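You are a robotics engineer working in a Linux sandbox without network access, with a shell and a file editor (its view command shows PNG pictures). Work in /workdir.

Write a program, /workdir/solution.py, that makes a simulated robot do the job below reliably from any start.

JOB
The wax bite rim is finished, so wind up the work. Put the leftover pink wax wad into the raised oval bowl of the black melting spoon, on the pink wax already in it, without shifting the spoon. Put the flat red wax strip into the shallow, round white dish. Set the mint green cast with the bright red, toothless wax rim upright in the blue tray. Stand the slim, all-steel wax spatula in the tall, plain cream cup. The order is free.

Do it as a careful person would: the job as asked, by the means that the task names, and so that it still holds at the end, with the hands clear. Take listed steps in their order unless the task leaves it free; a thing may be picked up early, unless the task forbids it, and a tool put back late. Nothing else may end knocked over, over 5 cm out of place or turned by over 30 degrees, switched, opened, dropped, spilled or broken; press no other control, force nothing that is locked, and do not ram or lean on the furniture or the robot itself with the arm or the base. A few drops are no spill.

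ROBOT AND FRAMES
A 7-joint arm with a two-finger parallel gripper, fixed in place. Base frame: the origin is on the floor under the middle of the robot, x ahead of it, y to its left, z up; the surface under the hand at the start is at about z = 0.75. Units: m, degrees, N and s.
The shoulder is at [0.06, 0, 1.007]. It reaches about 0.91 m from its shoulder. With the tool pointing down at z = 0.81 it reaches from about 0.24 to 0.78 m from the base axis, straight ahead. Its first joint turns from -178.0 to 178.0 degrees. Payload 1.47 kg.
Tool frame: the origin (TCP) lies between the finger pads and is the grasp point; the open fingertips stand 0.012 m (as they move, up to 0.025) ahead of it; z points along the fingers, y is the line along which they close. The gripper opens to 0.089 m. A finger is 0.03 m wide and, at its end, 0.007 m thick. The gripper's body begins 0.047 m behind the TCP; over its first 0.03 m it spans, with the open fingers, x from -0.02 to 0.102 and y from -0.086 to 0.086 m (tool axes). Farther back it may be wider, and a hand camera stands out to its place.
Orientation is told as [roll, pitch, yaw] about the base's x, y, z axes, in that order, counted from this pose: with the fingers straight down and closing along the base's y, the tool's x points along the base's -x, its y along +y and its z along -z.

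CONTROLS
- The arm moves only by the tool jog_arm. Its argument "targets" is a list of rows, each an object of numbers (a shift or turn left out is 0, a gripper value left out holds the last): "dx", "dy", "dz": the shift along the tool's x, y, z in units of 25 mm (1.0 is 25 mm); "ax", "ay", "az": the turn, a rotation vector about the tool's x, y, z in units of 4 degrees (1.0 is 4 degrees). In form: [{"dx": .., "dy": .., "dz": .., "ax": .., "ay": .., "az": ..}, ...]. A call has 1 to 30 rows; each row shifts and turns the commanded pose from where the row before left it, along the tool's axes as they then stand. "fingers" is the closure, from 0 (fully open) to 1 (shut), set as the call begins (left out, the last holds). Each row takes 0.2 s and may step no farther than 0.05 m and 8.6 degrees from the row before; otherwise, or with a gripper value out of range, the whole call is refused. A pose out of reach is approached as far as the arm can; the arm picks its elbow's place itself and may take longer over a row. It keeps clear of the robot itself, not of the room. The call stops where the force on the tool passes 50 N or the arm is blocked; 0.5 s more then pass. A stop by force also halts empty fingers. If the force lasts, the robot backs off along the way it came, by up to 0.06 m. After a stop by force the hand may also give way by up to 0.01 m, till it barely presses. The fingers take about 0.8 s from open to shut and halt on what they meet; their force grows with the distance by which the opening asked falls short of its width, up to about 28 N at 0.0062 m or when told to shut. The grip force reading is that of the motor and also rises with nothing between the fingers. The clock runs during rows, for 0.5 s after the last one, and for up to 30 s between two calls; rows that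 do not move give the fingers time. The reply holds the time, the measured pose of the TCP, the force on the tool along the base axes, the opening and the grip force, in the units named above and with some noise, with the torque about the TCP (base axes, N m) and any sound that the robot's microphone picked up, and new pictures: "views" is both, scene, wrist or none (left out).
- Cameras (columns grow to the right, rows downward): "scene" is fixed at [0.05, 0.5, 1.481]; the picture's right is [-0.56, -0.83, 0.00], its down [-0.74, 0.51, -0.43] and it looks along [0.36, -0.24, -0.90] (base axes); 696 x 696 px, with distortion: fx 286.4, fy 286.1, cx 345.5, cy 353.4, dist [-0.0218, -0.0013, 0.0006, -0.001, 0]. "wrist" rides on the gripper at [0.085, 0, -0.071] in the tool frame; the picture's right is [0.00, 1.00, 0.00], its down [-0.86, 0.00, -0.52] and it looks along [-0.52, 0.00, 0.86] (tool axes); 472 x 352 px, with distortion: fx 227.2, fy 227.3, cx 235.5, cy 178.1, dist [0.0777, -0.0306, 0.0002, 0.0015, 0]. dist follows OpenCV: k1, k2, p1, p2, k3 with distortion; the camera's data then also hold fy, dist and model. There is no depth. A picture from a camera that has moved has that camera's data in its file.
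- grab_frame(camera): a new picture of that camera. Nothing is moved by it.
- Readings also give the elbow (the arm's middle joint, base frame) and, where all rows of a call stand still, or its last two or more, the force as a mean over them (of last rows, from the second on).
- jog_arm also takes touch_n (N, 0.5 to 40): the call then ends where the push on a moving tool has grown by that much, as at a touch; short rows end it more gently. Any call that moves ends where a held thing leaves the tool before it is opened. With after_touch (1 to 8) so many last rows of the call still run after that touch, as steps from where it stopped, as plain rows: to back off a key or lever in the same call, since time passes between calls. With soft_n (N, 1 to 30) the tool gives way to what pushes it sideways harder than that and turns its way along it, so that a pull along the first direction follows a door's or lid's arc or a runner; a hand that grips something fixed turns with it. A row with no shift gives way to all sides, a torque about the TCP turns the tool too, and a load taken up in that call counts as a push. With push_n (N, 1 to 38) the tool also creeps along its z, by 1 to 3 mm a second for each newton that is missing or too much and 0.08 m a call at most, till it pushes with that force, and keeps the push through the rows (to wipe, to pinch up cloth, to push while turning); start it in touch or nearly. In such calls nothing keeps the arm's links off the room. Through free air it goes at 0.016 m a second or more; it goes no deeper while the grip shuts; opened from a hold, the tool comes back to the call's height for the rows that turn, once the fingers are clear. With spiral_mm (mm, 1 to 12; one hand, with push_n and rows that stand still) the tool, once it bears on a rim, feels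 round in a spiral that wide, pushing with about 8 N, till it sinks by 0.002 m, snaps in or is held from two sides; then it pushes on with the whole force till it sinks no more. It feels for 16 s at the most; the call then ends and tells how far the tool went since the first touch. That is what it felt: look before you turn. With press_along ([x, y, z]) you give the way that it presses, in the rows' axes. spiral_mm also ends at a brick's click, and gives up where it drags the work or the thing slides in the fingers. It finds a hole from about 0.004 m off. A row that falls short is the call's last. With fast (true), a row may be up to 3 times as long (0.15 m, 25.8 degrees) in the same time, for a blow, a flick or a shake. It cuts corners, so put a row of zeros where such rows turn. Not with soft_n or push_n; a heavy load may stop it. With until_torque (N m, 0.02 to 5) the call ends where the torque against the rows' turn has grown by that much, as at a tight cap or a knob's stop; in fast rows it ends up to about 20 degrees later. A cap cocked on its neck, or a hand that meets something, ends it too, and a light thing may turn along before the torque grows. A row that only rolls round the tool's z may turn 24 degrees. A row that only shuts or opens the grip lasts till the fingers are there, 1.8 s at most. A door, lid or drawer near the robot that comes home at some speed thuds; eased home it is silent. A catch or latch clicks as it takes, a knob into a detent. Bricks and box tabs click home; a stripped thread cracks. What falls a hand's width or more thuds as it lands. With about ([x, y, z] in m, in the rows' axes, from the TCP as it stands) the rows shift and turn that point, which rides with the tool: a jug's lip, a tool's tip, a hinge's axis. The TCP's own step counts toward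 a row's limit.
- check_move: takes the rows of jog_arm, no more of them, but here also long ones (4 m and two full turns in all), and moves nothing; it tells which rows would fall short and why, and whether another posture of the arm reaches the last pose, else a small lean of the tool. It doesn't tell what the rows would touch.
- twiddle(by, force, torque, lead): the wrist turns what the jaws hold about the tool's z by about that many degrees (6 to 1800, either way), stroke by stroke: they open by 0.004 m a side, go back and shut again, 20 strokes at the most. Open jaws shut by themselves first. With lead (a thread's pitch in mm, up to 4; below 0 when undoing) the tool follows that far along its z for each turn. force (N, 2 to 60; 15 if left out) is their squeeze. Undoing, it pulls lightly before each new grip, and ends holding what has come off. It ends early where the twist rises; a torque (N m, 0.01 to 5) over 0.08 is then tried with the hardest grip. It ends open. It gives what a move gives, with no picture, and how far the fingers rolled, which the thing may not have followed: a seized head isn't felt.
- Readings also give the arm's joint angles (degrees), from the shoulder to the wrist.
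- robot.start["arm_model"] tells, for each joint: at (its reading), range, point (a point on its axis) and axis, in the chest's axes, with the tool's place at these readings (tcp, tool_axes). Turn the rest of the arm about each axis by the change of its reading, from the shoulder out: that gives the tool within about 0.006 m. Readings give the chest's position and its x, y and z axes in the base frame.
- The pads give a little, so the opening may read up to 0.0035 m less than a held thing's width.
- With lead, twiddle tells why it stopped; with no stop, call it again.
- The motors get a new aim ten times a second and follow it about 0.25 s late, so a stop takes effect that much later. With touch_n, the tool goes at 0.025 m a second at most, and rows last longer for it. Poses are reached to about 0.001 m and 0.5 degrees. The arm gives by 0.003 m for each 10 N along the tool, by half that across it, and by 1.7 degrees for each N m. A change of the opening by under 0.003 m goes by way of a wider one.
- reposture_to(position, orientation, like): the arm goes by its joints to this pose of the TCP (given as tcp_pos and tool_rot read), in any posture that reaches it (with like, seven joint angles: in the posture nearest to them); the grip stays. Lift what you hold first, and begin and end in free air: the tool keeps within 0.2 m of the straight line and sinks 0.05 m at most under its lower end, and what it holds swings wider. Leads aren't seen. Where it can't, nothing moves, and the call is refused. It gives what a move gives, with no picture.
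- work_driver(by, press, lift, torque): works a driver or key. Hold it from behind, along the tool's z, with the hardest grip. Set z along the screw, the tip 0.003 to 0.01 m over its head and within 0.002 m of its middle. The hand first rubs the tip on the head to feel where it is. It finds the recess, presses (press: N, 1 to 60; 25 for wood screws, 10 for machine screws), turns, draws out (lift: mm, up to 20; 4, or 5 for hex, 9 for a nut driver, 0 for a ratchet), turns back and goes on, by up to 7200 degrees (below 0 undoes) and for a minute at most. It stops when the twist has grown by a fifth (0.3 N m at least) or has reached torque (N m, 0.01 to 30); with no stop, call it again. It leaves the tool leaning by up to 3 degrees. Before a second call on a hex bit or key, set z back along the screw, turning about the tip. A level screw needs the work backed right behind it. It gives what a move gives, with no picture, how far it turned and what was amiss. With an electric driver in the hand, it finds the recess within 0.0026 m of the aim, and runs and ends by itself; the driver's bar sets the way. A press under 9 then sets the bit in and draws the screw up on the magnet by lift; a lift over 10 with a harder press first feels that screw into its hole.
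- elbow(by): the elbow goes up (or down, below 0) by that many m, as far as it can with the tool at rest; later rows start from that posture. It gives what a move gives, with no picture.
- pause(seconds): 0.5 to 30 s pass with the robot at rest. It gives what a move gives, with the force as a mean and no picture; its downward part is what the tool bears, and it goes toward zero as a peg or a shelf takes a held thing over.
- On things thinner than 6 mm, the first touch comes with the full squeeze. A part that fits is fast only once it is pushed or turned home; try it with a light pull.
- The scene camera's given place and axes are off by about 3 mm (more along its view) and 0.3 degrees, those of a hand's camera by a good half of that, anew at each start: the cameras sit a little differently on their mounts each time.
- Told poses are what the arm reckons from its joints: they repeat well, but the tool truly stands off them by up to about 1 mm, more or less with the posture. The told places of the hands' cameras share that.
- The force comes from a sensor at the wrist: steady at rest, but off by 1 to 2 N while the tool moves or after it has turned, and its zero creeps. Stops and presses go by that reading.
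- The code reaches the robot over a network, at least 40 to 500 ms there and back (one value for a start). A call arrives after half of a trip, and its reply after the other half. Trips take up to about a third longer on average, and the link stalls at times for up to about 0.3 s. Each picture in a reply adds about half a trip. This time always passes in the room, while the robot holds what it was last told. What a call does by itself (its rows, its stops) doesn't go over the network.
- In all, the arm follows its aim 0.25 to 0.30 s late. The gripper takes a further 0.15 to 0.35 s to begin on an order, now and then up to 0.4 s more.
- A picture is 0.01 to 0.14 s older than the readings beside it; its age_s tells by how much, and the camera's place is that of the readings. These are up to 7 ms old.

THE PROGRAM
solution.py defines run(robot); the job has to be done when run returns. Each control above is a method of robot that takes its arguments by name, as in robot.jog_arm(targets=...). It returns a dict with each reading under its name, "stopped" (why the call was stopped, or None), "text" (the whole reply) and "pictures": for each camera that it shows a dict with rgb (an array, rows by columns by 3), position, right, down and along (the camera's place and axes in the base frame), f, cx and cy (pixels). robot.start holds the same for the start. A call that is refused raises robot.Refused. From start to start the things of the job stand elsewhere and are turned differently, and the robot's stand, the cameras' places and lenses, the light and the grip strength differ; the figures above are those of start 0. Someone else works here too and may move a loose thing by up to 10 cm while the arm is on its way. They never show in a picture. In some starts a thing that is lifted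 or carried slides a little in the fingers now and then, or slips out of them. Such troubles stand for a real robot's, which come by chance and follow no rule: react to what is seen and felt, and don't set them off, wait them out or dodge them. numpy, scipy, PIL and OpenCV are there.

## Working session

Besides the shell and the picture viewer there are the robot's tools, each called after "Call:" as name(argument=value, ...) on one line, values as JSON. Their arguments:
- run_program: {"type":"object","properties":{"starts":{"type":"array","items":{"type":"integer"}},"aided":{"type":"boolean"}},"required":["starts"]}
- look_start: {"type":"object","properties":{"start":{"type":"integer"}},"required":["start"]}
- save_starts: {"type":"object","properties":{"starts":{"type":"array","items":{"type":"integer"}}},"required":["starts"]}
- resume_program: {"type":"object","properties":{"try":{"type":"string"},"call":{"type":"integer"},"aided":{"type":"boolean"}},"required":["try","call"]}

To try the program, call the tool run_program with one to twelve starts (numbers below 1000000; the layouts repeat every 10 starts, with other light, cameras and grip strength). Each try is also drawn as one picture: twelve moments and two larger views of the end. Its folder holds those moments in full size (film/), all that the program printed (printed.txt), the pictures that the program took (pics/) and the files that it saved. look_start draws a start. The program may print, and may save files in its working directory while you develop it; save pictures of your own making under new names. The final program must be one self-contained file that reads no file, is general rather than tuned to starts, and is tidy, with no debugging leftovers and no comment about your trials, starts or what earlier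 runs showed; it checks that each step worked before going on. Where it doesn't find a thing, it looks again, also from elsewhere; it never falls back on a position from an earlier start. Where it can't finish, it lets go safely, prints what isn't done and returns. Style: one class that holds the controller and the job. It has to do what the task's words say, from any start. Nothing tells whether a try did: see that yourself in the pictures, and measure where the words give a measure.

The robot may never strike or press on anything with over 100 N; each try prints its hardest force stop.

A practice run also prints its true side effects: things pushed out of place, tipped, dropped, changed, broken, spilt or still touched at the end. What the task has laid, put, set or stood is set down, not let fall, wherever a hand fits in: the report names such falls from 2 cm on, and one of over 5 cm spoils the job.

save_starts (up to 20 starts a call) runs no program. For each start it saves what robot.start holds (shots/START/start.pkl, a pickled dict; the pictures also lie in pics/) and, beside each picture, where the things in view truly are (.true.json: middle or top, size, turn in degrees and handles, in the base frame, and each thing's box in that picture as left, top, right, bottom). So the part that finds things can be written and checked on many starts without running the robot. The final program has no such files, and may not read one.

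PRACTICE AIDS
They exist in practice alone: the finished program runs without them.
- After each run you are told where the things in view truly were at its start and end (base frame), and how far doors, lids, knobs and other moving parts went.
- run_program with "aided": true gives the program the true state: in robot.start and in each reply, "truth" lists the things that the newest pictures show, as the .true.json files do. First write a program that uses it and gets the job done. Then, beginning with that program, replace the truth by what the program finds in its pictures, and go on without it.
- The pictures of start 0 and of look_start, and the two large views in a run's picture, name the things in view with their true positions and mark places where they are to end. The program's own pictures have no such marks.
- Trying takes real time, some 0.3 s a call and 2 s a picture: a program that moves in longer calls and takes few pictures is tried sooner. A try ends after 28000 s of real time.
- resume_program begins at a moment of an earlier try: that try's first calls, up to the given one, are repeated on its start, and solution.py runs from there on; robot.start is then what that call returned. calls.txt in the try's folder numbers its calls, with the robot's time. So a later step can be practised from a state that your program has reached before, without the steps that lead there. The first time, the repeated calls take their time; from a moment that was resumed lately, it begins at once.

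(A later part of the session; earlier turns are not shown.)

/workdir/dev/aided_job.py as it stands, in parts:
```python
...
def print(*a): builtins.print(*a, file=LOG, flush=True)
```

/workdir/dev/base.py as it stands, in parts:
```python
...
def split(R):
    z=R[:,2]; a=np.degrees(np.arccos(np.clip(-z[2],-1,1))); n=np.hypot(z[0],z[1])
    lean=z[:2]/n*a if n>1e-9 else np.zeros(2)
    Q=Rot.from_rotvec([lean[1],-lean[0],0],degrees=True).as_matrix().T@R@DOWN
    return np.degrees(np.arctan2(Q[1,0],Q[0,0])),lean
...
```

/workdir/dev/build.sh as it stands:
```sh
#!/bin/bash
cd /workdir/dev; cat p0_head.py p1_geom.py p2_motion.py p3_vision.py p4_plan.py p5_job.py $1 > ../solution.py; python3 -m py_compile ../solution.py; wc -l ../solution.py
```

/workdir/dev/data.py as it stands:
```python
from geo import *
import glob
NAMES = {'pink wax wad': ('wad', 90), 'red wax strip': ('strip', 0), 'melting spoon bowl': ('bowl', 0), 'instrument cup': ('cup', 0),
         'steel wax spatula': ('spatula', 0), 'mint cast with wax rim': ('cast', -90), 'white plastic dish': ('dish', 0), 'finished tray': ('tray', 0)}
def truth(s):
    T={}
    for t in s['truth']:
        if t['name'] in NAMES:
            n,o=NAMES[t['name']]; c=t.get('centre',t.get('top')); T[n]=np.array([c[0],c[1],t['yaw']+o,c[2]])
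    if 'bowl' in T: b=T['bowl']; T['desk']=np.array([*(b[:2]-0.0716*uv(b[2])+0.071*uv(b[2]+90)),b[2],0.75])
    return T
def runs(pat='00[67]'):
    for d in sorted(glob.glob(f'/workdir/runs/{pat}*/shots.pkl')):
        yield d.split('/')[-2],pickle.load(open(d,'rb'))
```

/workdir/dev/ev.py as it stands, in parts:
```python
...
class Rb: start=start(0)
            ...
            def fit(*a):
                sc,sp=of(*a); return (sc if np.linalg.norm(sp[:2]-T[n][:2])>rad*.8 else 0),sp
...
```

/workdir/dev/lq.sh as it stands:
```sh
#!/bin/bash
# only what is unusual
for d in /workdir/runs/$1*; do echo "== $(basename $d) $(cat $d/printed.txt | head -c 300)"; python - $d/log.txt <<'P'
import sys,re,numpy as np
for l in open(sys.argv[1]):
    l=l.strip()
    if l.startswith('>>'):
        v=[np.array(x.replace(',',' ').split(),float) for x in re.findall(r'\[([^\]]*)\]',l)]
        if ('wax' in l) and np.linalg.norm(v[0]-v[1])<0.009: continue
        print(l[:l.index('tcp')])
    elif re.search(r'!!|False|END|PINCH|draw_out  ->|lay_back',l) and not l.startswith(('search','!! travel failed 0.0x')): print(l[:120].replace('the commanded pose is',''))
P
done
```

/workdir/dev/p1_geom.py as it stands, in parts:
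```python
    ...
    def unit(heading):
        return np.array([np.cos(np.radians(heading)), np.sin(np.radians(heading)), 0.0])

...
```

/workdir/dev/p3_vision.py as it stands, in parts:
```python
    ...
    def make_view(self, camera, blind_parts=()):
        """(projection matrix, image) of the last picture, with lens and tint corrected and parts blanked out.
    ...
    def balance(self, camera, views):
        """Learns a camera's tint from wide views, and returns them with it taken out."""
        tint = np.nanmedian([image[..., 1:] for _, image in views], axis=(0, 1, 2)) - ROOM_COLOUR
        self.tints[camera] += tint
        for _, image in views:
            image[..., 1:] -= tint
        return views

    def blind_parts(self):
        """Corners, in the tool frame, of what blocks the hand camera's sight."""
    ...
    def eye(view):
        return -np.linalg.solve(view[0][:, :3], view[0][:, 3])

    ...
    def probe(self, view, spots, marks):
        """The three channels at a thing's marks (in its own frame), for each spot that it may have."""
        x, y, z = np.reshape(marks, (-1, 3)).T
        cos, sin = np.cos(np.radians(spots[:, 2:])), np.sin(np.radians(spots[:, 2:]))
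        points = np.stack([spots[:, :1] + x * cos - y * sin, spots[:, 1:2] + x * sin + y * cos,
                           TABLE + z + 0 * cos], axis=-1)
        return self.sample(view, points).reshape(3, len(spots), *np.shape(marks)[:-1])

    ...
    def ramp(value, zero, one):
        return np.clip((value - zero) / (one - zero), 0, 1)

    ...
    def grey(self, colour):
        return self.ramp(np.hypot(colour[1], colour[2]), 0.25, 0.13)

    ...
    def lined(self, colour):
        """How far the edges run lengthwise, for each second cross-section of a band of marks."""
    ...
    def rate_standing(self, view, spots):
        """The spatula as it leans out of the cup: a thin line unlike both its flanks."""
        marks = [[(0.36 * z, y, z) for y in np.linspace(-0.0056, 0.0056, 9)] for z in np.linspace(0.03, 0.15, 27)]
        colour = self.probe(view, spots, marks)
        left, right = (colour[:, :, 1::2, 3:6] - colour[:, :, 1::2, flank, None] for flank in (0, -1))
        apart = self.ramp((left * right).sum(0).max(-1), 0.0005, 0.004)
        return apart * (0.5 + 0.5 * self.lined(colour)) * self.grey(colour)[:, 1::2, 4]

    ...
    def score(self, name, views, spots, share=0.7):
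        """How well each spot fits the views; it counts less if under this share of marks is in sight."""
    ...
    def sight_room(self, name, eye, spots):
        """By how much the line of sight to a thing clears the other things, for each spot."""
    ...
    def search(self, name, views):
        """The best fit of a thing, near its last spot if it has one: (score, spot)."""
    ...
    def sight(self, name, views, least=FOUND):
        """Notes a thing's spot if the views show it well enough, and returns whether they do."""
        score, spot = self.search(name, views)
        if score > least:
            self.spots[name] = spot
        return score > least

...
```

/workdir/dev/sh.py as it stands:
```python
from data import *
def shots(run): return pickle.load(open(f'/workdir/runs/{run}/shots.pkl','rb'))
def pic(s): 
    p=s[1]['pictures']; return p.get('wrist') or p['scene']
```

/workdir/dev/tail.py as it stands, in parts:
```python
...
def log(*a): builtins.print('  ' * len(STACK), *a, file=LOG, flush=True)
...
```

```bash
cd /workdir/dev; ./lq.sh 022 | grep -v "has_tumbled\|put  -> False\|feel  ->" | cut -c1-110
```

```text
== 022_start71 Not done: the strip was not seen in the dish.
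!! DROP cast 0.005 [0.089 0.642 0.812]
>> moved 83.1 finished tray [0.026 0.647 0.754] [0.023 0.648 0.754] 
lay_back  ... t 83.9
lay_back  -> None z 0.8777 gap 0.0508
!! cast_pose 0.88 [0.102 0.646 0.783] tilt 38 truth [([0.1, 0.646, 0.782], 40)] #17
>> moved 132.8 mint cast with wax rim [0.1   0.646 0.782] [0.113 0.646 0.765] 
!! cast_pose 0.83 [0.115 0.645 0.77 ] tilt 14 truth [([0.113, 0.646, 0.765], 0)] #21
>> moved 223.7 red wax strip [0.331 0.276 0.752] [0.37  0.229 0.752] 
>> moved 224.7 red wax strip [0.37  0.229 0.752] [0.381 0.215 0.752] 
still_there strip -> False z 0.8303 gap 0.0377
pick strip -> False z 0.8303 gap 0.0377
!! DROP strip 0.001 [0.176 0.728 0.789]
!! LIES [([0.177, 0.737, 0.764], 20)] #37
!! NO WAY 0
check strip -> False z 0.8988 gap 0.0887
!! DROP wad 0.008 [0.45  0.362 0.887]
!! LIES [([0.51, 0.339, 0.759], 172)] #48
way 0 of 18 cost 9.7 spin 34 lean 10 gap 0.051 w 0.040 PINCH x -0.009
can_carry  -> False z 0.7786 gap 0.0391
draw_out  -> True z 0.8297 gap 0.0528
!! DROP spatula 0.020 [0.525 0.342 0.917]
!! LIES [([0.44, 0.411, 0.753], 60)] #68
!! NO WAY 0
!! NO WAY 0
check strip -> False z 0.8999 gap 0.0887
!! NO WAY 0
check strip -> False z 0.899 gap 0.0887
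END [-1.2  1.2 -0.4] ['cast', 'spatula', 'wad'] 572.1 cpu 51.948399248
== 022_start72 Not done: the spatula was not seen in the cup.
!! 77.0 stopped in row 10: the held thing left the tool;  [0.2425, 0.5325, 0.8154] 0.0
!! DROP cast 0.000 [0.166 0.5   0.813]
!! LIES [([0.355, 0.58, 0.766], 0)] #13
!! cast_pose 0.77 [0.355 0.579 0.768] tilt 6 truth [([0.355, 0.58, 0.766], 0)] #16
!! DROP strip 0.010 [0.159 0.733 0.788]
!! LIES [([0.155, 0.74, 0.763], 16)] #28
!! DROP spatula 0.051 [0.456 0.308 0.893]
!! LIES [([0.405, 0.376, 0.753], 0)] #47
!! NO WAY 0
cup_is_used  -> False z 0.9891 gap 0.0888
cup_is_used  -> False z 0.9889 gap 0.0888
cup_is_used  -> False z 0.9896 gap 0.0888
check spatula -> False z 0.9896 gap 0.0888
!! NO WAY 0
cup_is_used  -> False z 0.9893 gap 0.0888
cup_is_used  -> False z 0.9893 gap 0.0888
cup_is_used  -> False z 0.9894 gap 0.0888
check spatula -> False z 0.9894 gap 0.0888
!! NO WAY 0
cup_is_used  -> False z 0.9894 gap 0.0888
cup_is_used  -> False z 0.9896 gap 0.0888
cup_is_used  -> False z 0.9895 gap 0.0888
check spatula -> False z 0.9895 gap 0.0888
END [0.2 0.3 0.1] ['cast', 'strip', 'wad'] 491.4 cpu 41.026848441
== 022_start73 Not done: the spatula was not seen in the cup.
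!! DROP cast 0.000 [0.187 0.467 0.814]
>> moved 94.7 finished tray [0.118 0.449 0.754] [0.13  0.455 0.754] 
!! LIES [([0.182, 0.462, 0.783], 31)] #13
!! cast_pose 0.82 [0.183 0.464 0.786] tilt 26 truth [([0.182, 0.463, 0.783], 30)] #16
!! NO WAY 0
nudge_cast  -> False z 0.9033 gap 0.0887
way 0 of 20 cost 7.6 spin 88 lean 38 gap 0.089 w 0.063 PINCH x -0.004
lay_back  ... t 168.8
lay_back  -> None z 0.8409 gap 0.0751
!! cast_pose 0.81 [0.322 0.55  0.769] tilt 9 truth [([0.322, 0.549, 0.766], 0)] #20
!! DROP strip 0.013 [0.23  0.615 0.784]
!! LIES [([0.229, 0.614, 0.762], 25)] #32
>> moved 368.0 red wax strip [0.206 0.665 0.767] [0.205 0.665 0.756] 
>> moved 403.3 pink wax wad [0.149 0.301 0.76 ] [0.202 0.286 0.76 ] 
still_there wad -> False z 0.78 gap 0.0517
pick wad -> False z 0.8344 gap 0.0517
!! DROP spatula 0.008 [0.518 0.23  0.936]
!! LIES [([0.537, 0.177, 0.826], 101)] #56
way 0 of 64 cost 12.6 spin 26 lean 10 gap 0.032 w 0.006 PINCH x 0.045
>> moved 628.9 instrument cup [0.528 0.189 0.798] [0.53  0.185 0.8  ] 
>> moved 631.5 instrument cup [0.53  0.185 0.8  ] [0.529 0.188 0.798] 
pick spatula -> False z 0.8312 gap 0.032
way 0 of 62 cost 13.4 spin -153 lean 10 gap 0.032 w 0.006 PINCH x -0.045
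pick spatula -> False z 0.831 gap 0.032
way 0 of 74 cost 13.7 spin 27 lean 10 gap 0.032 w 0.006 PINCH x 0.045
pick spatula -> False z 0.8308 gap 0.032
way 0 of 78 cost 14.1 spin -153 lean 10 gap 0.032 w 0.006 PINCH x -0.045
pick spatula -> False z 0.8309 gap 0.032
way 0 of 62 cost 14.6 spin 26 lean 10 gap 0.032 w 0.006 PINCH x 0.045
pick spatula -> False z 0.8307 gap 0.032
way 0 of 69 cost 12.7 spin 27 lean 10 gap 0.032 w 0.006 PINCH x 0.045
pick spatula -> False z 0.831 gap 0.032
pick spatula -> False z 0.8303 gap 0.0168
way 0 of 76 cost 13.7 spin 27 lean 15 gap 0.032 w 0.006 PINCH x 0.042
pick spatula -> False z 0.8306 gap 0.032
way 0 of 74 cost 13.9 spin -153 lean 10 gap 0.032 w 0.006 PINCH x -0.045
pick spatula -> False z 0.8307 gap 0.032
way 0 of 74 cost 14.6 spin 27 lean 10 gap 0.032 w 0.006 PINCH x 0.045
pick spatula -> False z 0.8304 gap 0.032
way 0 of 76 cost 14.9 spin -153 lean 10 gap 0.032 w 0.006 PINCH x -0.045
pick spatula -> False z 0.8305 gap 0.032
pick spatula -> False z 0.8303 gap 0.0168
way 0 of 73 cost 12.7 spin 27 lean 10 gap 0.032 w 0.006 PINCH x 0.045
pick spatula -> False z 0.8306 gap 0.032
way 0 of 73 cost 13.7 spin 27 lean 10 gap 0.032 w 0.006 PINCH x 0.045
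pick spatula -> False z 0.8311 gap 0.032
pick spatula -> False z 0.8304 gap 0.0168
way 0 of 73 cost 14.7 spin 27 lean 10 gap 0.032 w 0.006 PINCH x 0.045
pick spatula -> False z 0.8312 gap 0.032
way 0 of 78 cost 14.7 spin -153 lean 10 gap 0.032 w 0.006 PINCH x -0.045
pick spatula -> False z 0.831 gap 0.032
END [0.1 1.4 0. ] ['cast', 'strip', 'wad'] 1432.3 cpu 91.343213953
== 022_start74 Not done: the wad was not seen in the bowl.
!! DROP cast 0.008 [0.177 0.625 0.813]
!! LIES [([0.163, 0.649, 0.769], 0)] #13
!! cast_pose 0.83 [0.163 0.65  0.773] tilt 16 truth [([0.163, 0.649, 0.769], 0)] #16
!! NO WAY 0
!! DROP strip -0.002 [0.272 0.671 0.787]
!! LIES [([0.271, 0.655, 0.763], 26)] #25
>> moved 230.3 red wax strip [0.275 0.709 0.768] [0.276 0.708 0.756] 
!! DROP wad -0.008 [0.384 0.371 0.84 ]
!! LIES [([0.401, 0.358, 0.793], 26)] #38
locate wad -> False z 0.9024 gap 0.0887
bowl_is_heaped  -> False z 0.9698 gap 0.0887
bowl_is_heaped  -> False z 0.9681 gap 0.0887
bowl_is_heaped  -> False z 0.9681 gap 0.0887
check wad -> False z 0.9681 gap 0.0887
!! DROP spatula -0.010 [0.514 0.12  0.944]
!! LIES [([0.485, 0.143, 0.826], 74)] #67
!! NO WAY 0
locate wad -> False z 0.8878 gap 0.0887
bowl_is_heaped  -> False z 0.9672 gap 0.0887
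bowl_is_heaped  -> False z 0.9682 gap 0.0887
bowl_is_heaped  -> False z 0.9685 gap 0.0887
check wad -> False z 0.9685 gap 0.0887
locate wad -> False z 0.8997 gap 0.0887
bowl_is_heaped  -> False z 0.9677 gap 0.0887
bowl_is_heaped  -> False z 0.9679 gap 0.0887
bowl_is_heaped  -> False z 0.9682 gap 0.0887
check wad -> False z 0.9682 gap 0.0887
END [-0.1  1.3 -0. ] ['cast', 'spatula', 'strip'] 640.9 cpu 51.998300679
== 022_start77 Not done: the spatula was not seen in the cup.
!! DROP cast 0.010 [0.456 0.424 0.812]
!! LIES [([0.434, 0.422, 0.769], 0)] #13
!! cast_pose 0.81 [0.434 0.42  0.773] tilt 7 truth [([0.434, 0.422, 0.769], 0)] #16
!! NO WAY 0
!! DROP strip 0.013 [0.619 0.34  0.784]
!! LIES [([0.618, 0.34, 0.752], 0)] #25
>> moved 217.6 red wax strip [0.652 0.386 0.766] [0.655 0.386 0.756] 
!! DROP spatula 0.027 [ 0.504 -0.139  0.925]
!! LIES [([0.524, -0.042, 0.753], 120)] #44
locate spatula -> False z 0.9774 gap 0.0888
cup_is_used  -> False z 0.9894 gap 0.0888
cup_is_used  -> False z 0.9891 gap 0.0888
cup_is_used  -> False z 0.9893 gap 0.0888
check spatula -> False z 0.9893 gap 0.0888
locate spatula -> False z 0.887 gap 0.0888
cup_is_used  -> False z 0.9885 gap 0.0888
cup_is_used  -> False z 0.9895 gap 0.0888
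cup_is_used  -> False z 0.989 gap 0.0888
check spatula -> False z 0.989 gap 0.0888
locate spatula -> False z 0.9549 gap 0.0888
cup_is_used  -> False z 0.9888 gap 0.0888
cup_is_used  -> False z 0.9896 gap 0.0888
cup_is_used  -> False z 0.9881 gap 0.0888
check spatula -> False z 0.9881 gap 0.0888
END [-0.7  0.2 -0.3] ['cast', 'strip', 'wad'] 503.8 cpu 41.118344604
== 022_start79 
!! DROP cast -0.002 [0.177 0.585 0.813]
!! LIES [([0.144, 0.591, 0.784], 92)] #13
!! cast_pose 0.87 [0.143 0.591 0.785] tilt 90 truth [([0.144, 0.591, 0.784], 92)] #16
!! NO WAY 0
nudge_cast  -> False z 0.9027 gap 0.0888
way 0 of 252 cost 1.0 spin 96 lean 42 gap 0.089 w 0.063 PINCH x 0.005
>> moved 141.1 mint cast with wax rim [0.252 0.403 0.775] [0.252 0.404 0.765] 
lay_back  ... t 143.5
lay_back  -> None z 0.8261 gap 0.0776
!! cast_pose 0.89 [0.253 0.403 0.768] tilt 3 truth [([0.252, 0.404, 0.765], 0)] #20
!! DROP strip 0.010 [0.294 0.649 0.784]
!! LIES [([0.296, 0.65, 0.752], 0)] #32
way 0 of 24 cost 7.2 spin 31 lean 0 gap 0.072 w 0.046 PINCH x 0.012
can_carry  -> False z 0.7731 gap 0.0464
draw_out  -> True z 0.8244 gap 0.0605
!! DROP spatula 0.026 [0.546 0.297 0.905]
!! LIES [([0.616, 0.217, 0.753], 0)] #55
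END [-0.3 -0.7 -0.1] ['cast', 'spatula', 'strip', 'wad'] 536.1 cpu 43.240817633
```

```bash
cd /workdir; python3 - <<'EOF'
import glob,re
n=0
for f in sorted(glob.glob('runs/*/log.txt')):
    L=open(f).read().split('\n'); t0=None; name=None; n+=1
    for i,l in enumerate(L):
        m=re.search(r'pick (\w+) ->',l)
        if m: name=m.group(1)
        m=re.search(r'(put|draw_out|set_upright) +\.\.\. t ([\d.]+)',l)
        if m: t0=float(m.group(2))
        if 'left the tool' in l:
            t=float(re.search(r'!! ([\d.]+)',l).group(1))
            nxt=[x.strip()[:60] for x in L[i:i+40] if re.search(r'way \d|NO WAY|locate '+str(name)+' -> False',x)][:1]
            print(f.split('/')[1],name,'%.1f'%(t-(t0 or 0)),re.search(r'\[.*\]',l).group(0),nxt)
print(n)
EOF
```

```text
007_start16 None 90.3 ['stopped in row 18: the held thing left the tool; the commanded pose is now the measured one'] []
007_start16 None 116.4 ['stopped in row 5: the held thing left the tool; the commanded pose is now the measured one'] []
007_start8 None 89.2 ['stopped in row 9: the held thing left the tool; the commanded pose is now the measured one'] []
009_start25 strip 80.9 [0.48, 0.334, 0.7866] ['way 0 of 50 cost 11.2 spin -85 [0. 0. 0.] 0.026']
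009_start26 strip 49.0 [0.2211, 0.6561, 0.8088] ['way 0 of 84 cost 12.3 spin -40 [-4. -3.  0.] 0.044']
009_start26 strip 91.0 [0.2407, 0.5956, 0.7774] ['way 0 of 22 cost 17.1 spin 131 [-9. -4.  0.] 0.026']
009_start29 strip 3.5 [0.2926, 0.6504, 0.811] ['way 0 of 1100 cost 0.2 spin -81 [0. 0. 0.] 0.038']
009_start29 strip 1.6 [0.3413, 0.5205, 0.7955] ['way 0 of 1100 cost 0.2 spin -81 [0. 0. 0.] 0.038']
011_start30 cast 8.0 [0.0271, 0.5829, 0.8739] ['way 0 of 257 cost 1.2 spin 32 lean 0 gap 0.089 w 0.063 firm ']
011_start30 strip 6.0 [0.2213, 0.6295, 0.8426] ['way 0 of 2590 cost 0.0 spin 6 lean 0 gap 0.038 w 0.012 firm ']
011_start32 strip 7.6 [0.147, 0.7655, 0.8251] ['way 0 of 318 cost 1.9 spin 8 lean 0 gap 0.038 w 0.012 firm x']
011_start38 strip 372.6 [0.352, 0.2405, 0.7836] ['way 0 of 44 cost 8.9 spin -119 lean 10 gap 0.052 w 0.026 PIN']
011_start38 spatula 610.7 [0.6136, -0.2462, 0.7816] ['way 0 of 12 cost 10.0 spin 150 lean 5 gap 0.032 w 0.006 PINC']
013_start30 cast 7.1 [0.0588, 0.5352, 0.8235] ['way 0 of 534 cost 0.1 spin 56 lean 0 gap 0.086 w 0.060 firm ']
013_start32 wad 3.1 [0.3848, 0.4859, 0.8022] ['way 0 of 560 cost 2.4 spin -6 lean 0 gap 0.059 w 0.026 firm ']
013_start34 strip 45.5 [0.3609, 0.2235, 0.7808] ['way 0 of 1693 cost 0.9 spin 193 lean 0 gap 0.038 w 0.012 fir']
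013_start39 spatula 72.6 [0.4782, 0.5395, 0.832] ['way 0 of 276 cost 0.4 spin -124 lean 0 gap 0.032 w 0.006 fir']
016_start41 strip 5.5 [0.1899, 0.6276, 0.8121] ['way 0 of 1711 cost 0.1 spin -72 lean 0 gap 0.038 w 0.012 fir']
016_start42 cast 3.9 [0.2274, 0.5353, 0.8318] ['way 0 of 420 cost 0.1 spin -66 lean 0 gap 0.086 w 0.060 firm']
016_start48 cast 4.5 [0.477, 0.3057, 0.8177] ['way 0 of 513 cost 0.0 spin 44 lean 0 gap 0.086 w 0.060 firm ']
018_start62 spatula 5.8 [0.387, 0.2568, 0.9812] ['locate spatula -> False z 0.8734 gap 0.0888']
018_start65 cast 19.6 [0.1246, 0.4959, 0.9117] ['locate cast -> False z 0.9534 gap 0.0889']
019_start61 cast 16.4 [0.376, 0.617, 0.807] ['way 0 of 18 cost 14.4 spin -82 lean 18 gap 0.089 w 0.063 PIN']
019_start68 cast 20.5 [0.5011, 0.3623, 0.8172] ['way 0 of 1031 cost 18.4 spin 60 lean 22 gap 0.089 w 0.063 PI']
021_start68 cast 5.5 [0.4543, 0.3968, 0.8189] ['way 0 of 522 cost 0.1 spin 50 lean 0 gap 0.086 w 0.060 firm ']
021_start68 cast 4.1 [0.4573, 0.4484, 0.8222] ['way 0 of 437 cost 0.1 spin 51 lean 0 gap 0.086 w 0.060 firm ']
022_start72 cast 4.2 [0.2425, 0.5325, 0.8154] ['way 0 of 399 cost 0.1 spin -62 lean 0 gap 0.086 w 0.060 firm']
75
```

```bash
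cd /workdir/dev; ./build.sh >/dev/null; cat > ev5.py <<'EOF'
from ev import *
from sh import *
import cv2
np.set_printoptions(suppress=True,precision=3,linewidth=200)
run=sys.argv[1]; a,b=int(sys.argv[2]),int(sys.argv[3]); S=shots(run)
w=WB(Rb); vs=[]
for x in S[1:6]:
    w.state=x[1]; vs.append(w.make_view('wrist',w.blind_parts()))
w.balance('wrist',vs); T={}; ims=[]
for x in S[a:b]: T.update(truth(x[1]))
for i in range(a,b):
    x=S[i]; w.state=x[1]; w.spots=dict(x[2]); w.released={'cast','strip','wad','spatula'}; w.fallen={'spatula'}
    if 'wrist' not in x[1]['pictures']: continue
    v=w.make_view('wrist',w.blind_parts()); t=T['spatula'][:3]
    f=w.fit('spatula',[v],t); s=w.search('spatula',[v])
    print(i,x[0],'spatula' in x[2],'true fit %.2f'%f[0],f[1],'room %.3f'%w.sight_room('spatula',w.eye(v),t)[0],'search %.2f'%s[0],s[1])
    ims.append(cv2.resize(pic(x)['rgb'],None,fx=.7,fy=.7,interpolation=cv2.INTER_AREA))
ims+= [ims[0]*0]*(-len(ims)%5)
cv2.imwrite('/tmp/m.png',np.vstack([np.hstack(ims[i:i+5]) for i in range(0,len(ims),5)])[...,::-1])
EOF
OMP_NUM_THREADS=1 python3 ev5.py 022_start77 44 64
```

```text
44 locate cup True true fit 0.61 [   0.525   -0.044 -105.625] room -0.002 search 0.70 [   0.508   -0.097 -105.15 ]
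45 locate spatula True true fit 0.58 [   0.516   -0.08  -104.875] room -0.002 search 0.60 [   0.507   -0.111 -104.775]
46 locate spatula True true fit 0.58 [   0.523   -0.052 -103.   ] room -0.002 search 0.58 [   0.509   -0.1   -102.525]
47 locate spatula True true fit 1.04 [   0.523   -0.044 -100.375] room -0.002 search 1.04 [   0.523   -0.044 -100.275]
48 locate spatula False true fit 0.98 [   0.522   -0.045 -104.875] room -0.002 search 0.98 [   0.521   -0.045 -104.624]
49 locate spatula False true fit 0.96 [   0.524   -0.045 -100.   ] room -0.003 search 0.96 [  0.524  -0.045 -99.846]
50 locate spatula True true fit 0.00 [   0.524   -0.042 -103.   ] room -0.002 search 0.65 [ 0.477 -0.222 -1.397]
51 locate spatula True true fit 0.59 [   0.522   -0.046 -101.5  ] room -0.002 search 0.62 [ 0.517 -0.063 76.767]
52 check spatula False true fit 0.66 [  0.522  -0.048 -99.25 ] room -0.002 search 0.65 [  0.52   -0.048 -95.889]
53 check spatula False true fit 0.68 [  0.521  -0.048 -98.5  ] room -0.002 search 0.68 [  0.521  -0.048 -98.717]
54 check spatula False true fit 0.64 [  0.521  -0.049 -98.875] room -0.002 search 0.73 [  0.51   -0.101 -99.741]
55 check wad False true fit 0.35 [   0.507   -0.107 -104.125] room -0.012 search 0.55 [ 0.689 -0.015 -1.69 ]
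56 check strip False true fit 0.00 [   0.524   -0.042 -103.   ] room -0.006 search 0.00 None
57 check cast False true fit 0.00 [   0.524   -0.042 -103.   ] room -0.006 search 0.46 [ 0.33   0.235 90.89 ]
58 locate cup False true fit 0.69 [   0.519   -0.069 -103.   ] room -0.002 search 0.69 [ 0.519 -0.068 77.109]
59 locate spatula False true fit 0.98 [   0.523   -0.041 -103.375] room -0.002 search 0.98 [ 0.522 -0.044 76.401]
60 locate spatula False true fit 0.96 [  0.524  -0.045 -99.625] room -0.003 search 0.96 [ 0.523 -0.045 80.014]
61 locate spatula True true fit 0.00 [   0.524   -0.042 -103.   ] room -0.002 search 0.00 [   0.347   -0.208 -148.341]
62 locate spatula True true fit 0.33 [   0.53    -0.007 -104.5  ] room -0.002 search 0.81 [ 0.469 -0.224 -1.747]
63 locate spatula True true fit 0.82 [   0.522   -0.048 -103.   ] room -0.002 search 0.82 [   0.522   -0.048 -102.131]
```

View /tmp/m.png

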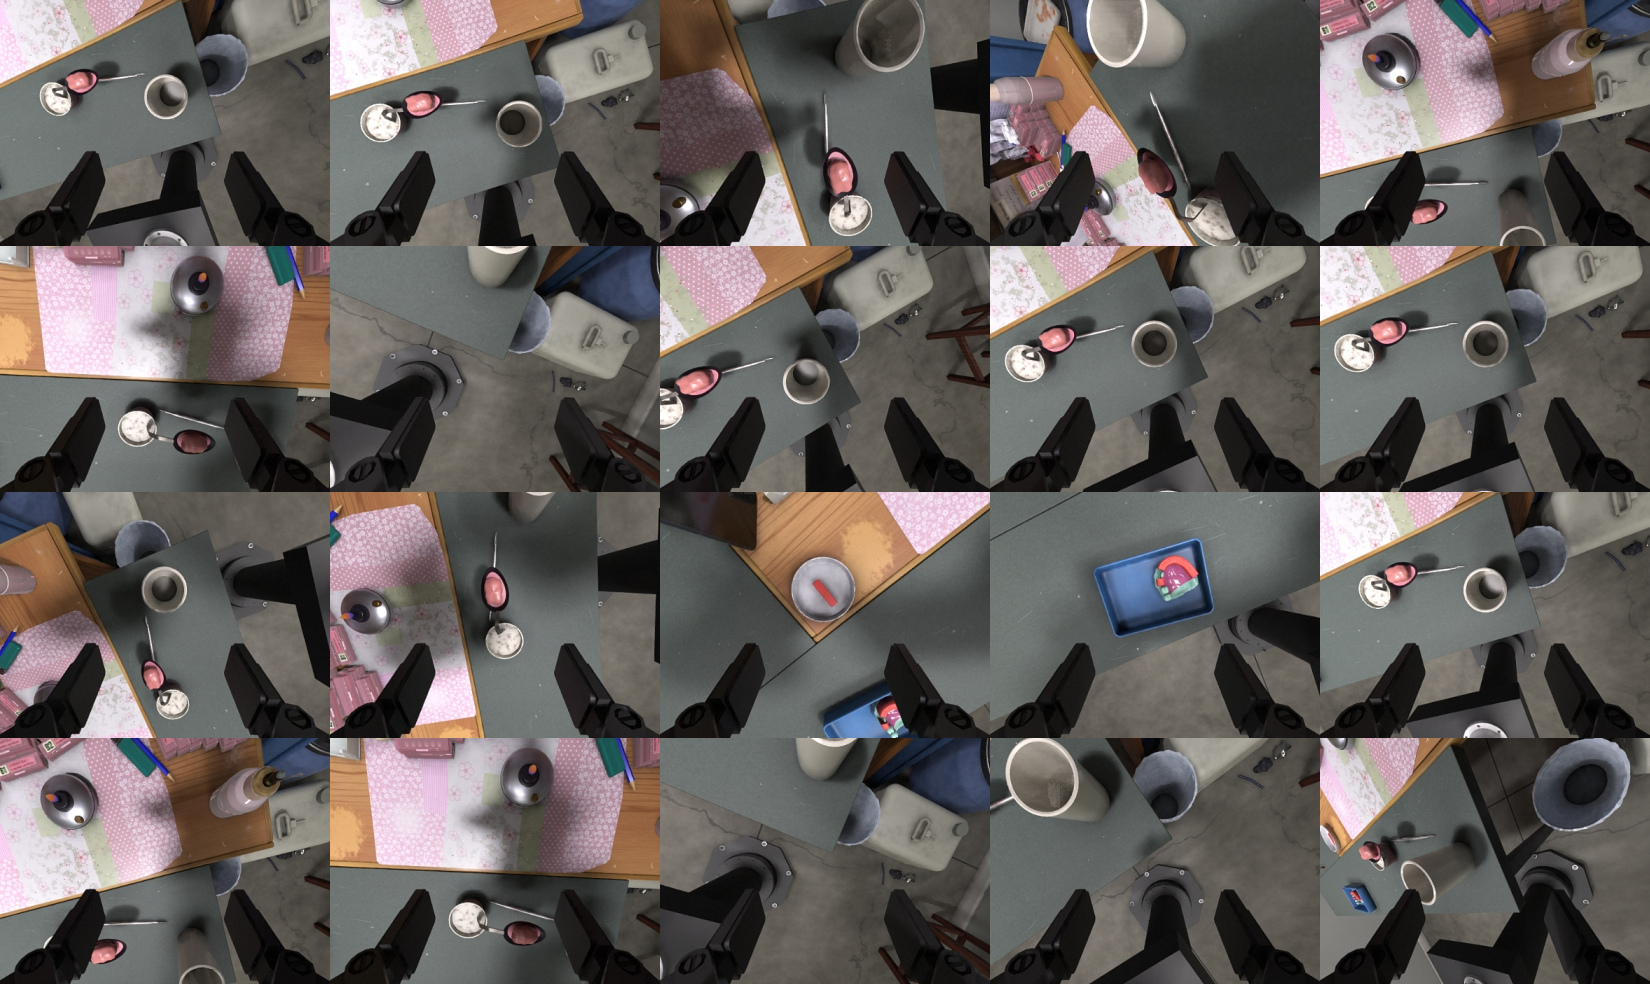

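```bash
cd /workdir/dev; cat > ev6.py <<'EOF'
from ev import *
from sh import *
import cv2
np.set_printoptions(suppress=True,precision=2,linewidth=200)
ims=[]; R=[]
for run,S in runs(sys.argv[1]):
    w=WB(Rb); vs=[]
    for x in S[1:6]:
        w.state=x[1]; vs.append(w.make_view('wrist',w.blind_parts()))
    w.balance('wrist',vs); T={}
    for i,x in enumerate(S):
        T.update(truth(x[1]))
        if not x[0].startswith(('check spatula','locate cup')): continue
        w.state=x[1]; w.spots=dict(x[2]); v=w.make_view('wrist',w.blind_parts()); w.sight('cup',[v])
        spots=np.array([(*(w.spots["cup"] + aside * w.unit(heading + 90))[:2], heading) for heading in range(0, 360, 4) for aside in np.linspace(-0.012, 0.012, 9)])
        sc=w.score('standing',[v],spots,1.0); r=w.rate_standing(v,spots[sc.argmax()][None])[0]
        R.append((T['spatula'][3]>.8,sc.max(),run,i,x[0],r,pic(x)['rgb']))
P=sorted([r for r in R if r[0] and r[4].startswith('check')],key=lambda r:r[1]); N=sorted([r for r in R if not r[0]],key=lambda r:-r[1])
print(len(P),len(N))
for r in P[:5]+N[:5]: print(r[0],'%.2f'%r[1],*r[2:6])
cv2.imwrite('/tmp/m.png',np.vstack([np.hstack([r[6] for r in L[:3]]) for L in (P,N)])[...,::-1])
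EOF
OMP_NUM_THREADS=1 python3 ev6.py '0[12][2368]'
```

```text
52 71
True 0.65 016_start40 36 check spatula [1.   0.   0.   0.96 0.88 0.94 0.5  0.99 0.79 0.11 0.66 1.   0.59]
True 0.65 018_start68 87 check spatula [0.88 1.   0.81 0.95 0.   0.64 0.   0.94 0.92 1.   0.6  0.75 0.  ]
True 0.66 018_start63 57 check spatula [1.   1.   0.99 0.84 0.99 1.   0.   0.87 0.5  0.   0.   0.87 0.5 ]
True 0.67 018_start68 100 check spatula [1.   1.   1.   0.88 0.82 0.96 0.   1.   0.51 0.7  0.5  0.28 0.  ]
True 0.68 018_start63 48 check spatula [0.91 1.   0.85 0.84 0.88 0.5  0.5  0.68 0.88 0.76 0.21 0.5  0.32]
False 0.69 022_start71 80 check spatula [0.5  0.73 0.5  0.61 0.24 0.13 0.5  0.74 0.95 1.   1.   1.   1.  ]
False 0.64 022_start71 72 check spatula [0.5  0.5  0.45 0.14 0.07 0.5  0.5  0.8  1.   0.84 1.   1.   1.  ]
False 0.62 022_start71 68 locate cup [0.2  0.5  0.47 0.46 0.   0.35 0.21 0.87 1.   1.   1.   1.   1.  ]
False 0.62 022_start71 71 check spatula [0.73 0.5  0.38 0.   0.   0.5  0.5  0.94 1.   0.52 1.   0.97 1.  ]
False 0.61 013_start33 52 locate cup [0.   0.   0.95 0.98 0.77 0.   0.   0.5  0.8  0.92 1.   1.   1.  ]
```

View /tmp/m.png

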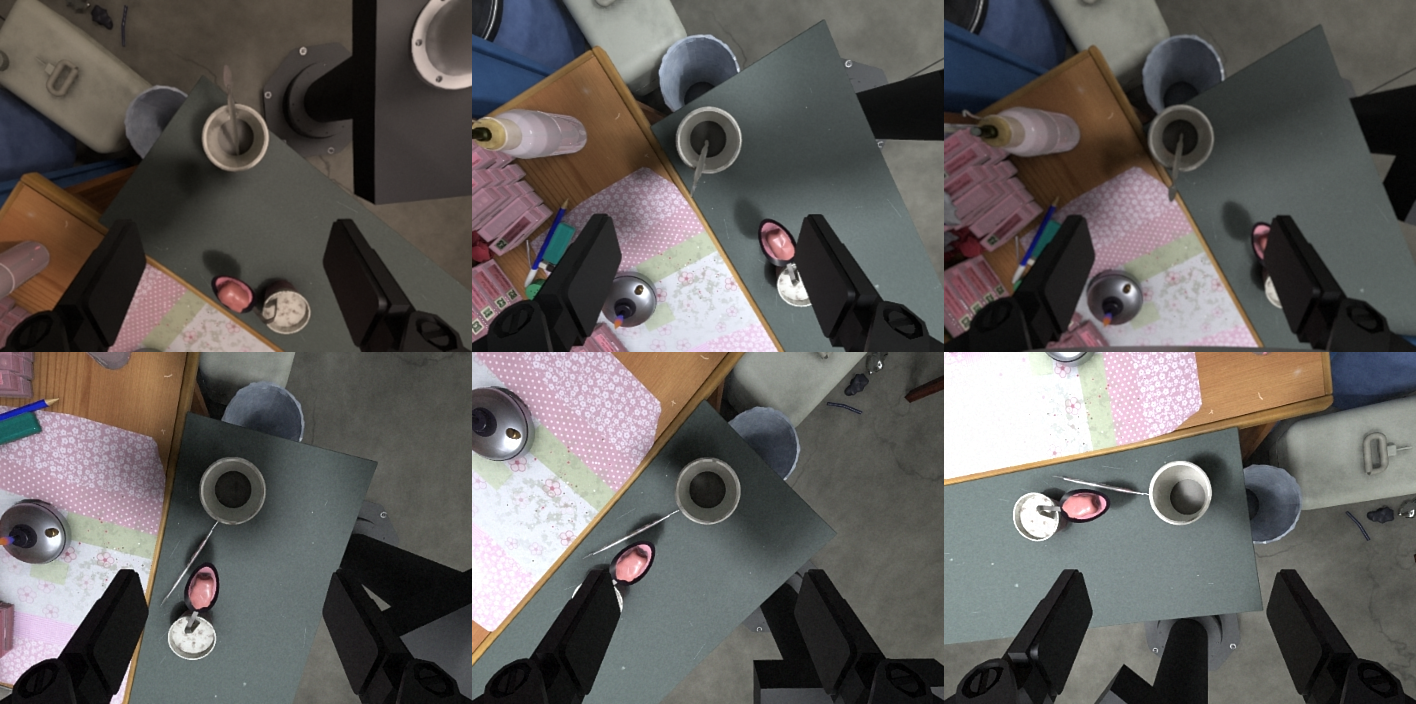

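```bash
cd /workdir/dev; cat > ev7.py <<'EOF'
from ev import *
from sh import *
import os
np.set_printoptions(suppress=True,precision=2,linewidth=200)
if not os.path.exists('/tmp/cups.pkl'):
    D=[]
    for run,S in runs('0[12][12368]'):
        w=WB(Rb); vs=[]
        try:
            for x in S[1:6]:
                w.state=x[1]; vs.append(w.make_view('wrist',w.blind_parts()))
        except KeyError: continue
        w.balance('wrist',vs); T={}
        for i,x in enumerate(S):
            if 'truth' not in x[1]: continue
            T.update(truth(x[1]))
            if not x[0].startswith(('check spatula','locate cup')) or 'cup' not in x[2] or 'wrist' not in x[1]['pictures']: continue
            w.state=x[1]; w.spots=dict(x[2]); v=w.make_view('wrist',w.blind_parts())
            if w.sight('cup',[v]) and (x[0].startswith('check') or T['spatula'][3]<.8): D.append((T['spatula'][3]>.8,v,w.spots['cup'],run,i))
    pickle.dump(D,open('/tmp/cups.pkl','wb'))
D=pickle.load(open('/tmp/cups.pkl','rb')); w=WB(Rb)
def mk(z0,z1,n,g,lo,hi,base):
    def f(view,spots):
        marks = [[(0.36 * z, y, z) for y in np.linspace(-0.0056, 0.0056, 9)] for z in np.linspace(z0,z1, n*g)]
        colour = w.probe(view, spots, marks).reshape(3,len(spots),n,g,9).mean(3)
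        left, right = (colour[:, :, 1::2, 3:6] - colour[:, :, 1::2, flank, None] for flank in (0, -1))
        apart = w.ramp((left * right).sum(0).max(-1), lo, hi)
        return apart * (base + (1-base) * w.lined(colour)) * w.grey(colour)[:, 1::2, 4]
    return f
for p in [(.03,.15,27,1,.0005,.004,.5),(.01,.085,15,1,.0005,.004,0),(.01,.085,9,3,.0005,.004,0),(.01,.085,9,3,.0005,.004,.3),(.015,.1,9,3,.0005,.004,0),(.015,.12,11,3,.0005,.004,0),(.015,.1,7,4,.0003,.003,0),(.015,.1,11,3,.001,.008,0)]:
    w.rate_standing=mk(*p); R=[]
    for ok,v,c,run,i in D:
        spots=np.array([(*(c + aside * w.unit(heading + 90))[:2], heading) for heading in range(0, 360, 4) for aside in np.linspace(-0.012, 0.012, 9)])
        R.append((ok,w.score('standing',[v],spots,1.0).max()))
    R=np.array(R); print(p,int(R[:,0].sum()),len(R),np.sort(R[R[:,0]>0,1])[:6],np.sort(R[R[:,0]==0,1])[-6:])
EOF
OMP_NUM_THREADS=1 python3 ev7.py
```

```text
(0.03, 0.15, 27, 1, 0.0005, 0.004, 0.5) 66 143 [0.65 0.65 0.66 0.67 0.68 0.68] [0.6  0.61 0.62 0.62 0.64 0.69]
(0.01, 0.085, 15, 1, 0.0005, 0.004, 0) 66 143 [0.65 0.67 0.69 0.7  0.71 0.71] [0.68 0.7  0.7  0.75 0.76 0.77]
(0.01, 0.085, 9, 3, 0.0005, 0.004, 0) 66 143 [0.59 0.62 0.64 0.65 0.66 0.67] [0.7  0.73 0.75 0.76 0.78 0.82]
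(0.01, 0.085, 9, 3, 0.0005, 0.004, 0.3) 66 143 [0.7  0.71 0.73 0.73 0.75 0.76] [0.76 0.76 0.81 0.82 0.83 0.84]
(0.015, 0.1, 9, 3, 0.0005, 0.004, 0) 66 143 [0.45 0.5  0.5  0.51 0.53 0.54] [0.59 0.62 0.62 0.64 0.66 0.67]
(0.015, 0.12, 11, 3, 0.0005, 0.004, 0) 66 143 [0.35 0.4  0.42 0.43 0.46 0.46] [0.47 0.49 0.5  0.51 0.52 0.52]
(0.015, 0.1, 7, 4, 0.0003, 0.003, 0) 66 143 [0.37 0.44 0.46 0.46 0.46 0.48] [0.57 0.58 0.58 0.61 0.64 0.65]
(0.015, 0.1, 11, 3, 0.001, 0.008, 0) 66 143 [0.44 0.49 0.52 0.53 0.55 0.56] [0.5  0.51 0.52 0.52 0.55 0.59]
```

```bash
cd /workdir/dev; python3 - <<'EOF'
s=open('ev7.py').read()
s=s[:s.index('def mk(')]+'''
def mk(z0,z1,n,g,lo,hi,base,sub):
    def f(view,spots):
        marks = np.array([[(0.36 * z, y, z) for y in np.linspace(-0.0056, 0.0056, 9)] for z in np.linspace(z0,z1, n*g)])
        colour = w.probe(view, spots, marks).reshape(3,len(spots),n,g,9).mean(3)
        left, right = (colour[:, :, 1::2, 3:6] - colour[:, :, 1::2, flank, None] for flank in (0, -1))
        if sub==0: c=(left * right).sum(0).max(-1)
        else: c=(np.minimum(abs(left),abs(right))**2*np.sign(left*right)).sum(0).max(-1)
        apart = w.ramp(c, lo, hi)
        return apart * (base + (1-base) * w.lined(colour)) * w.grey(colour)[:, 1::2, 4]
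    return f
for p in [(.03,.15,27,1,.0005,.004,.5,0),(.03,.15,27,2,.0005,.004,.5,1),(.03,.15,27,2,.001,.006,.5,1),(.02,.13,23,2,.001,.008,.3,0),(.02,.13,23,2,.001,.005,.3,1),(.01,.09,15,2,.001,.008,.3,1),(.01,.09,15,2,.002,.012,.3,1),(.01,.11,19,2,.002,.012,.3,1)]:
    w.rate_standing=mk(*p); R=[]
    for ok,v,c,run,i in D:
        spots=np.array([(*(c + aside * w.unit(heading + 90))[:2], heading) for heading in range(0, 360, 4) for aside in np.linspace(-0.012, 0.012, 9)])
        sc=w.score('standing',[v],spots,1.0)
        R.append((ok,sc.max(),sc.argmax()%9))
    R=np.array(R); print(p,np.sort(R[R[:,0]>0,1])[:6],np.sort(R[R[:,0]==0,1])[-6:],np.bincount(R[R[:,0]>0,2].astype(int)))
'''
open('ev8.py','w').write(s)
EOF
OMP_NUM_THREADS=1 python3 ev8.py
```

```text
(0.03, 0.15, 27, 1, 0.0005, 0.004, 0.5, 0) [0.65 0.65 0.66 0.67 0.68 0.68] [0.6  0.61 0.62 0.62 0.64 0.69] [ 2  8 14 16 13  5  4  3  1]
(0.03, 0.15, 27, 2, 0.0005, 0.004, 0.5, 1) [0.59 0.59 0.6  0.61 0.62 0.62] [0.56 0.57 0.57 0.58 0.6  0.63] [ 1  5 12 19 12  8  3  4  2]
(0.03, 0.15, 27, 2, 0.001, 0.006, 0.5, 1) [0.57 0.57 0.59 0.59 0.59 0.61] [0.53 0.53 0.55 0.57 0.58 0.59] [ 1  4 12 18 13  9  3  5  1]
(0.02, 0.13, 23, 2, 0.001, 0.008, 0.3, 0) [0.54 0.56 0.57 0.58 0.62 0.64] [0.46 0.47 0.47 0.47 0.47 0.49] [ 2  2 17 24  9  7  1  3  1]
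(0.02, 0.13, 23, 2, 0.001, 0.005, 0.3, 1) [0.47 0.49 0.49 0.5  0.56 0.57] [0.41 0.42 0.42 0.44 0.45 0.46] [ 3  1 15 23 12  4  3  3  2]
(0.01, 0.09, 15, 2, 0.001, 0.008, 0.3, 1) [0.61 0.63 0.65 0.66 0.67 0.67] [0.52 0.53 0.55 0.56 0.6  0.68] [ 1  1  8 16 18 11  9  2]
(0.01, 0.09, 15, 2, 0.002, 0.012, 0.3, 1) [0.6  0.63 0.63 0.64 0.65 0.65] [0.51 0.52 0.53 0.54 0.58 0.59] [ 1  2  7 15 20 11  9  1]
(0.01, 0.11, 19, 2, 0.002, 0.012, 0.3, 1) [0.51 0.52 0.52 0.53 0.56 0.56] [0.42 0.42 0.42 0.43 0.45 0.49] [ 3  2 10 14 20  9  7  1]
```

```bash
cd /workdir/dev; python3 - <<'EOF'
s=open('ev7.py').read()
s=s[:s.index('def mk(')]+'''
spots0=np.array([(*(aside * w.unit(heading + 90))[:2], heading) for heading in range(0, 360, 4) for aside in np.linspace(-0.012, 0.012, 9)])
marks = np.array([[(0.36 * z, y, z) for y in np.linspace(-0.0056, 0.0056, 9)] for z in np.linspace(0.0,.155, 62)])
F=[]
for ok,v,c,run,i in D:
    colour = w.probe(v, spots0+c*(1,1,0), marks).reshape(3,len(spots0),31,2,9).mean(3)
    left, right = (colour[:, :, 1::2, 3:6] - colour[:, :, 1::2, flank, None] for flank in (0, -1))
    F.append([(left * right).sum(0).max(-1),w.lined(colour),w.grey(colour)[:, 1::2, 4]])
C,Ln,Gr=np.nan_to_num(np.array(F)).swapaxes(0,1); ok=np.array([d[0] for d in D]); out=[]
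from itertools import product
for (lo,hi),base in product([(.0005,.004),(.001,.008),(.002,.012),(.002,.02),(.004,.02),(.004,.04)],(0,.3,.6,1)):
    r=w.ramp(C,lo,hi)*(base+(1-base)*Ln)*Gr
    for a,b in product((0,1,2,3),(8,9,11,13,15)):
        sc=r[:,:,a:b].mean(2).max(1); p,n=np.sort(sc[ok]),np.sort(sc[~ok])
        out.append((p[:4].mean()/n[-4:].mean(),lo,hi,base,a,b,p[:5],n[-5:]))
for o in sorted(out,key=lambda o:-o[0])[:10]: print('%.2f'%o[0],*o[1:])
'''
open('ev8.py','w').write(s)
EOF
OMP_NUM_THREADS=1 python3 ev8.py
```

```text
1.56 0.004 0.04 0 0 13 [0.44 0.5  0.5  0.51 0.52] [0.29 0.29 0.3  0.31 0.34]
1.55 0.004 0.04 0.3 0 11 [0.53 0.54 0.56 0.57 0.57] [0.31 0.33 0.34 0.37 0.38]
1.51 0.004 0.04 0.6 0 11 [0.55 0.6  0.6  0.61 0.63] [0.36 0.38 0.38 0.4  0.4 ]
1.51 0.004 0.04 0 0 11 [0.47 0.5  0.52 0.52 0.52] [0.3  0.31 0.33 0.34 0.36]
1.50 0.004 0.04 0.3 0 13 [0.46 0.53 0.53 0.55 0.56] [0.32 0.32 0.34 0.34 0.38]
1.45 0.004 0.04 0.3 1 11 [0.48 0.49 0.53 0.54 0.54] [0.34 0.34 0.34 0.35 0.38]
1.45 0.004 0.04 0.6 1 11 [0.5  0.56 0.59 0.59 0.6 ] [0.37 0.37 0.39 0.39 0.41]
1.45 0.004 0.02 0 0 13 [0.54 0.54 0.55 0.56 0.56] [0.35 0.36 0.36 0.36 0.44]
1.45 0.002 0.02 0 0 13 [0.55 0.55 0.55 0.57 0.57] [0.36 0.36 0.36 0.36 0.44]
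1.44 0.004 0.04 0.6 0 9 [0.63 0.64 0.65 0.66 0.67] [0.42 0.43 0.43 0.45 0.47]
```

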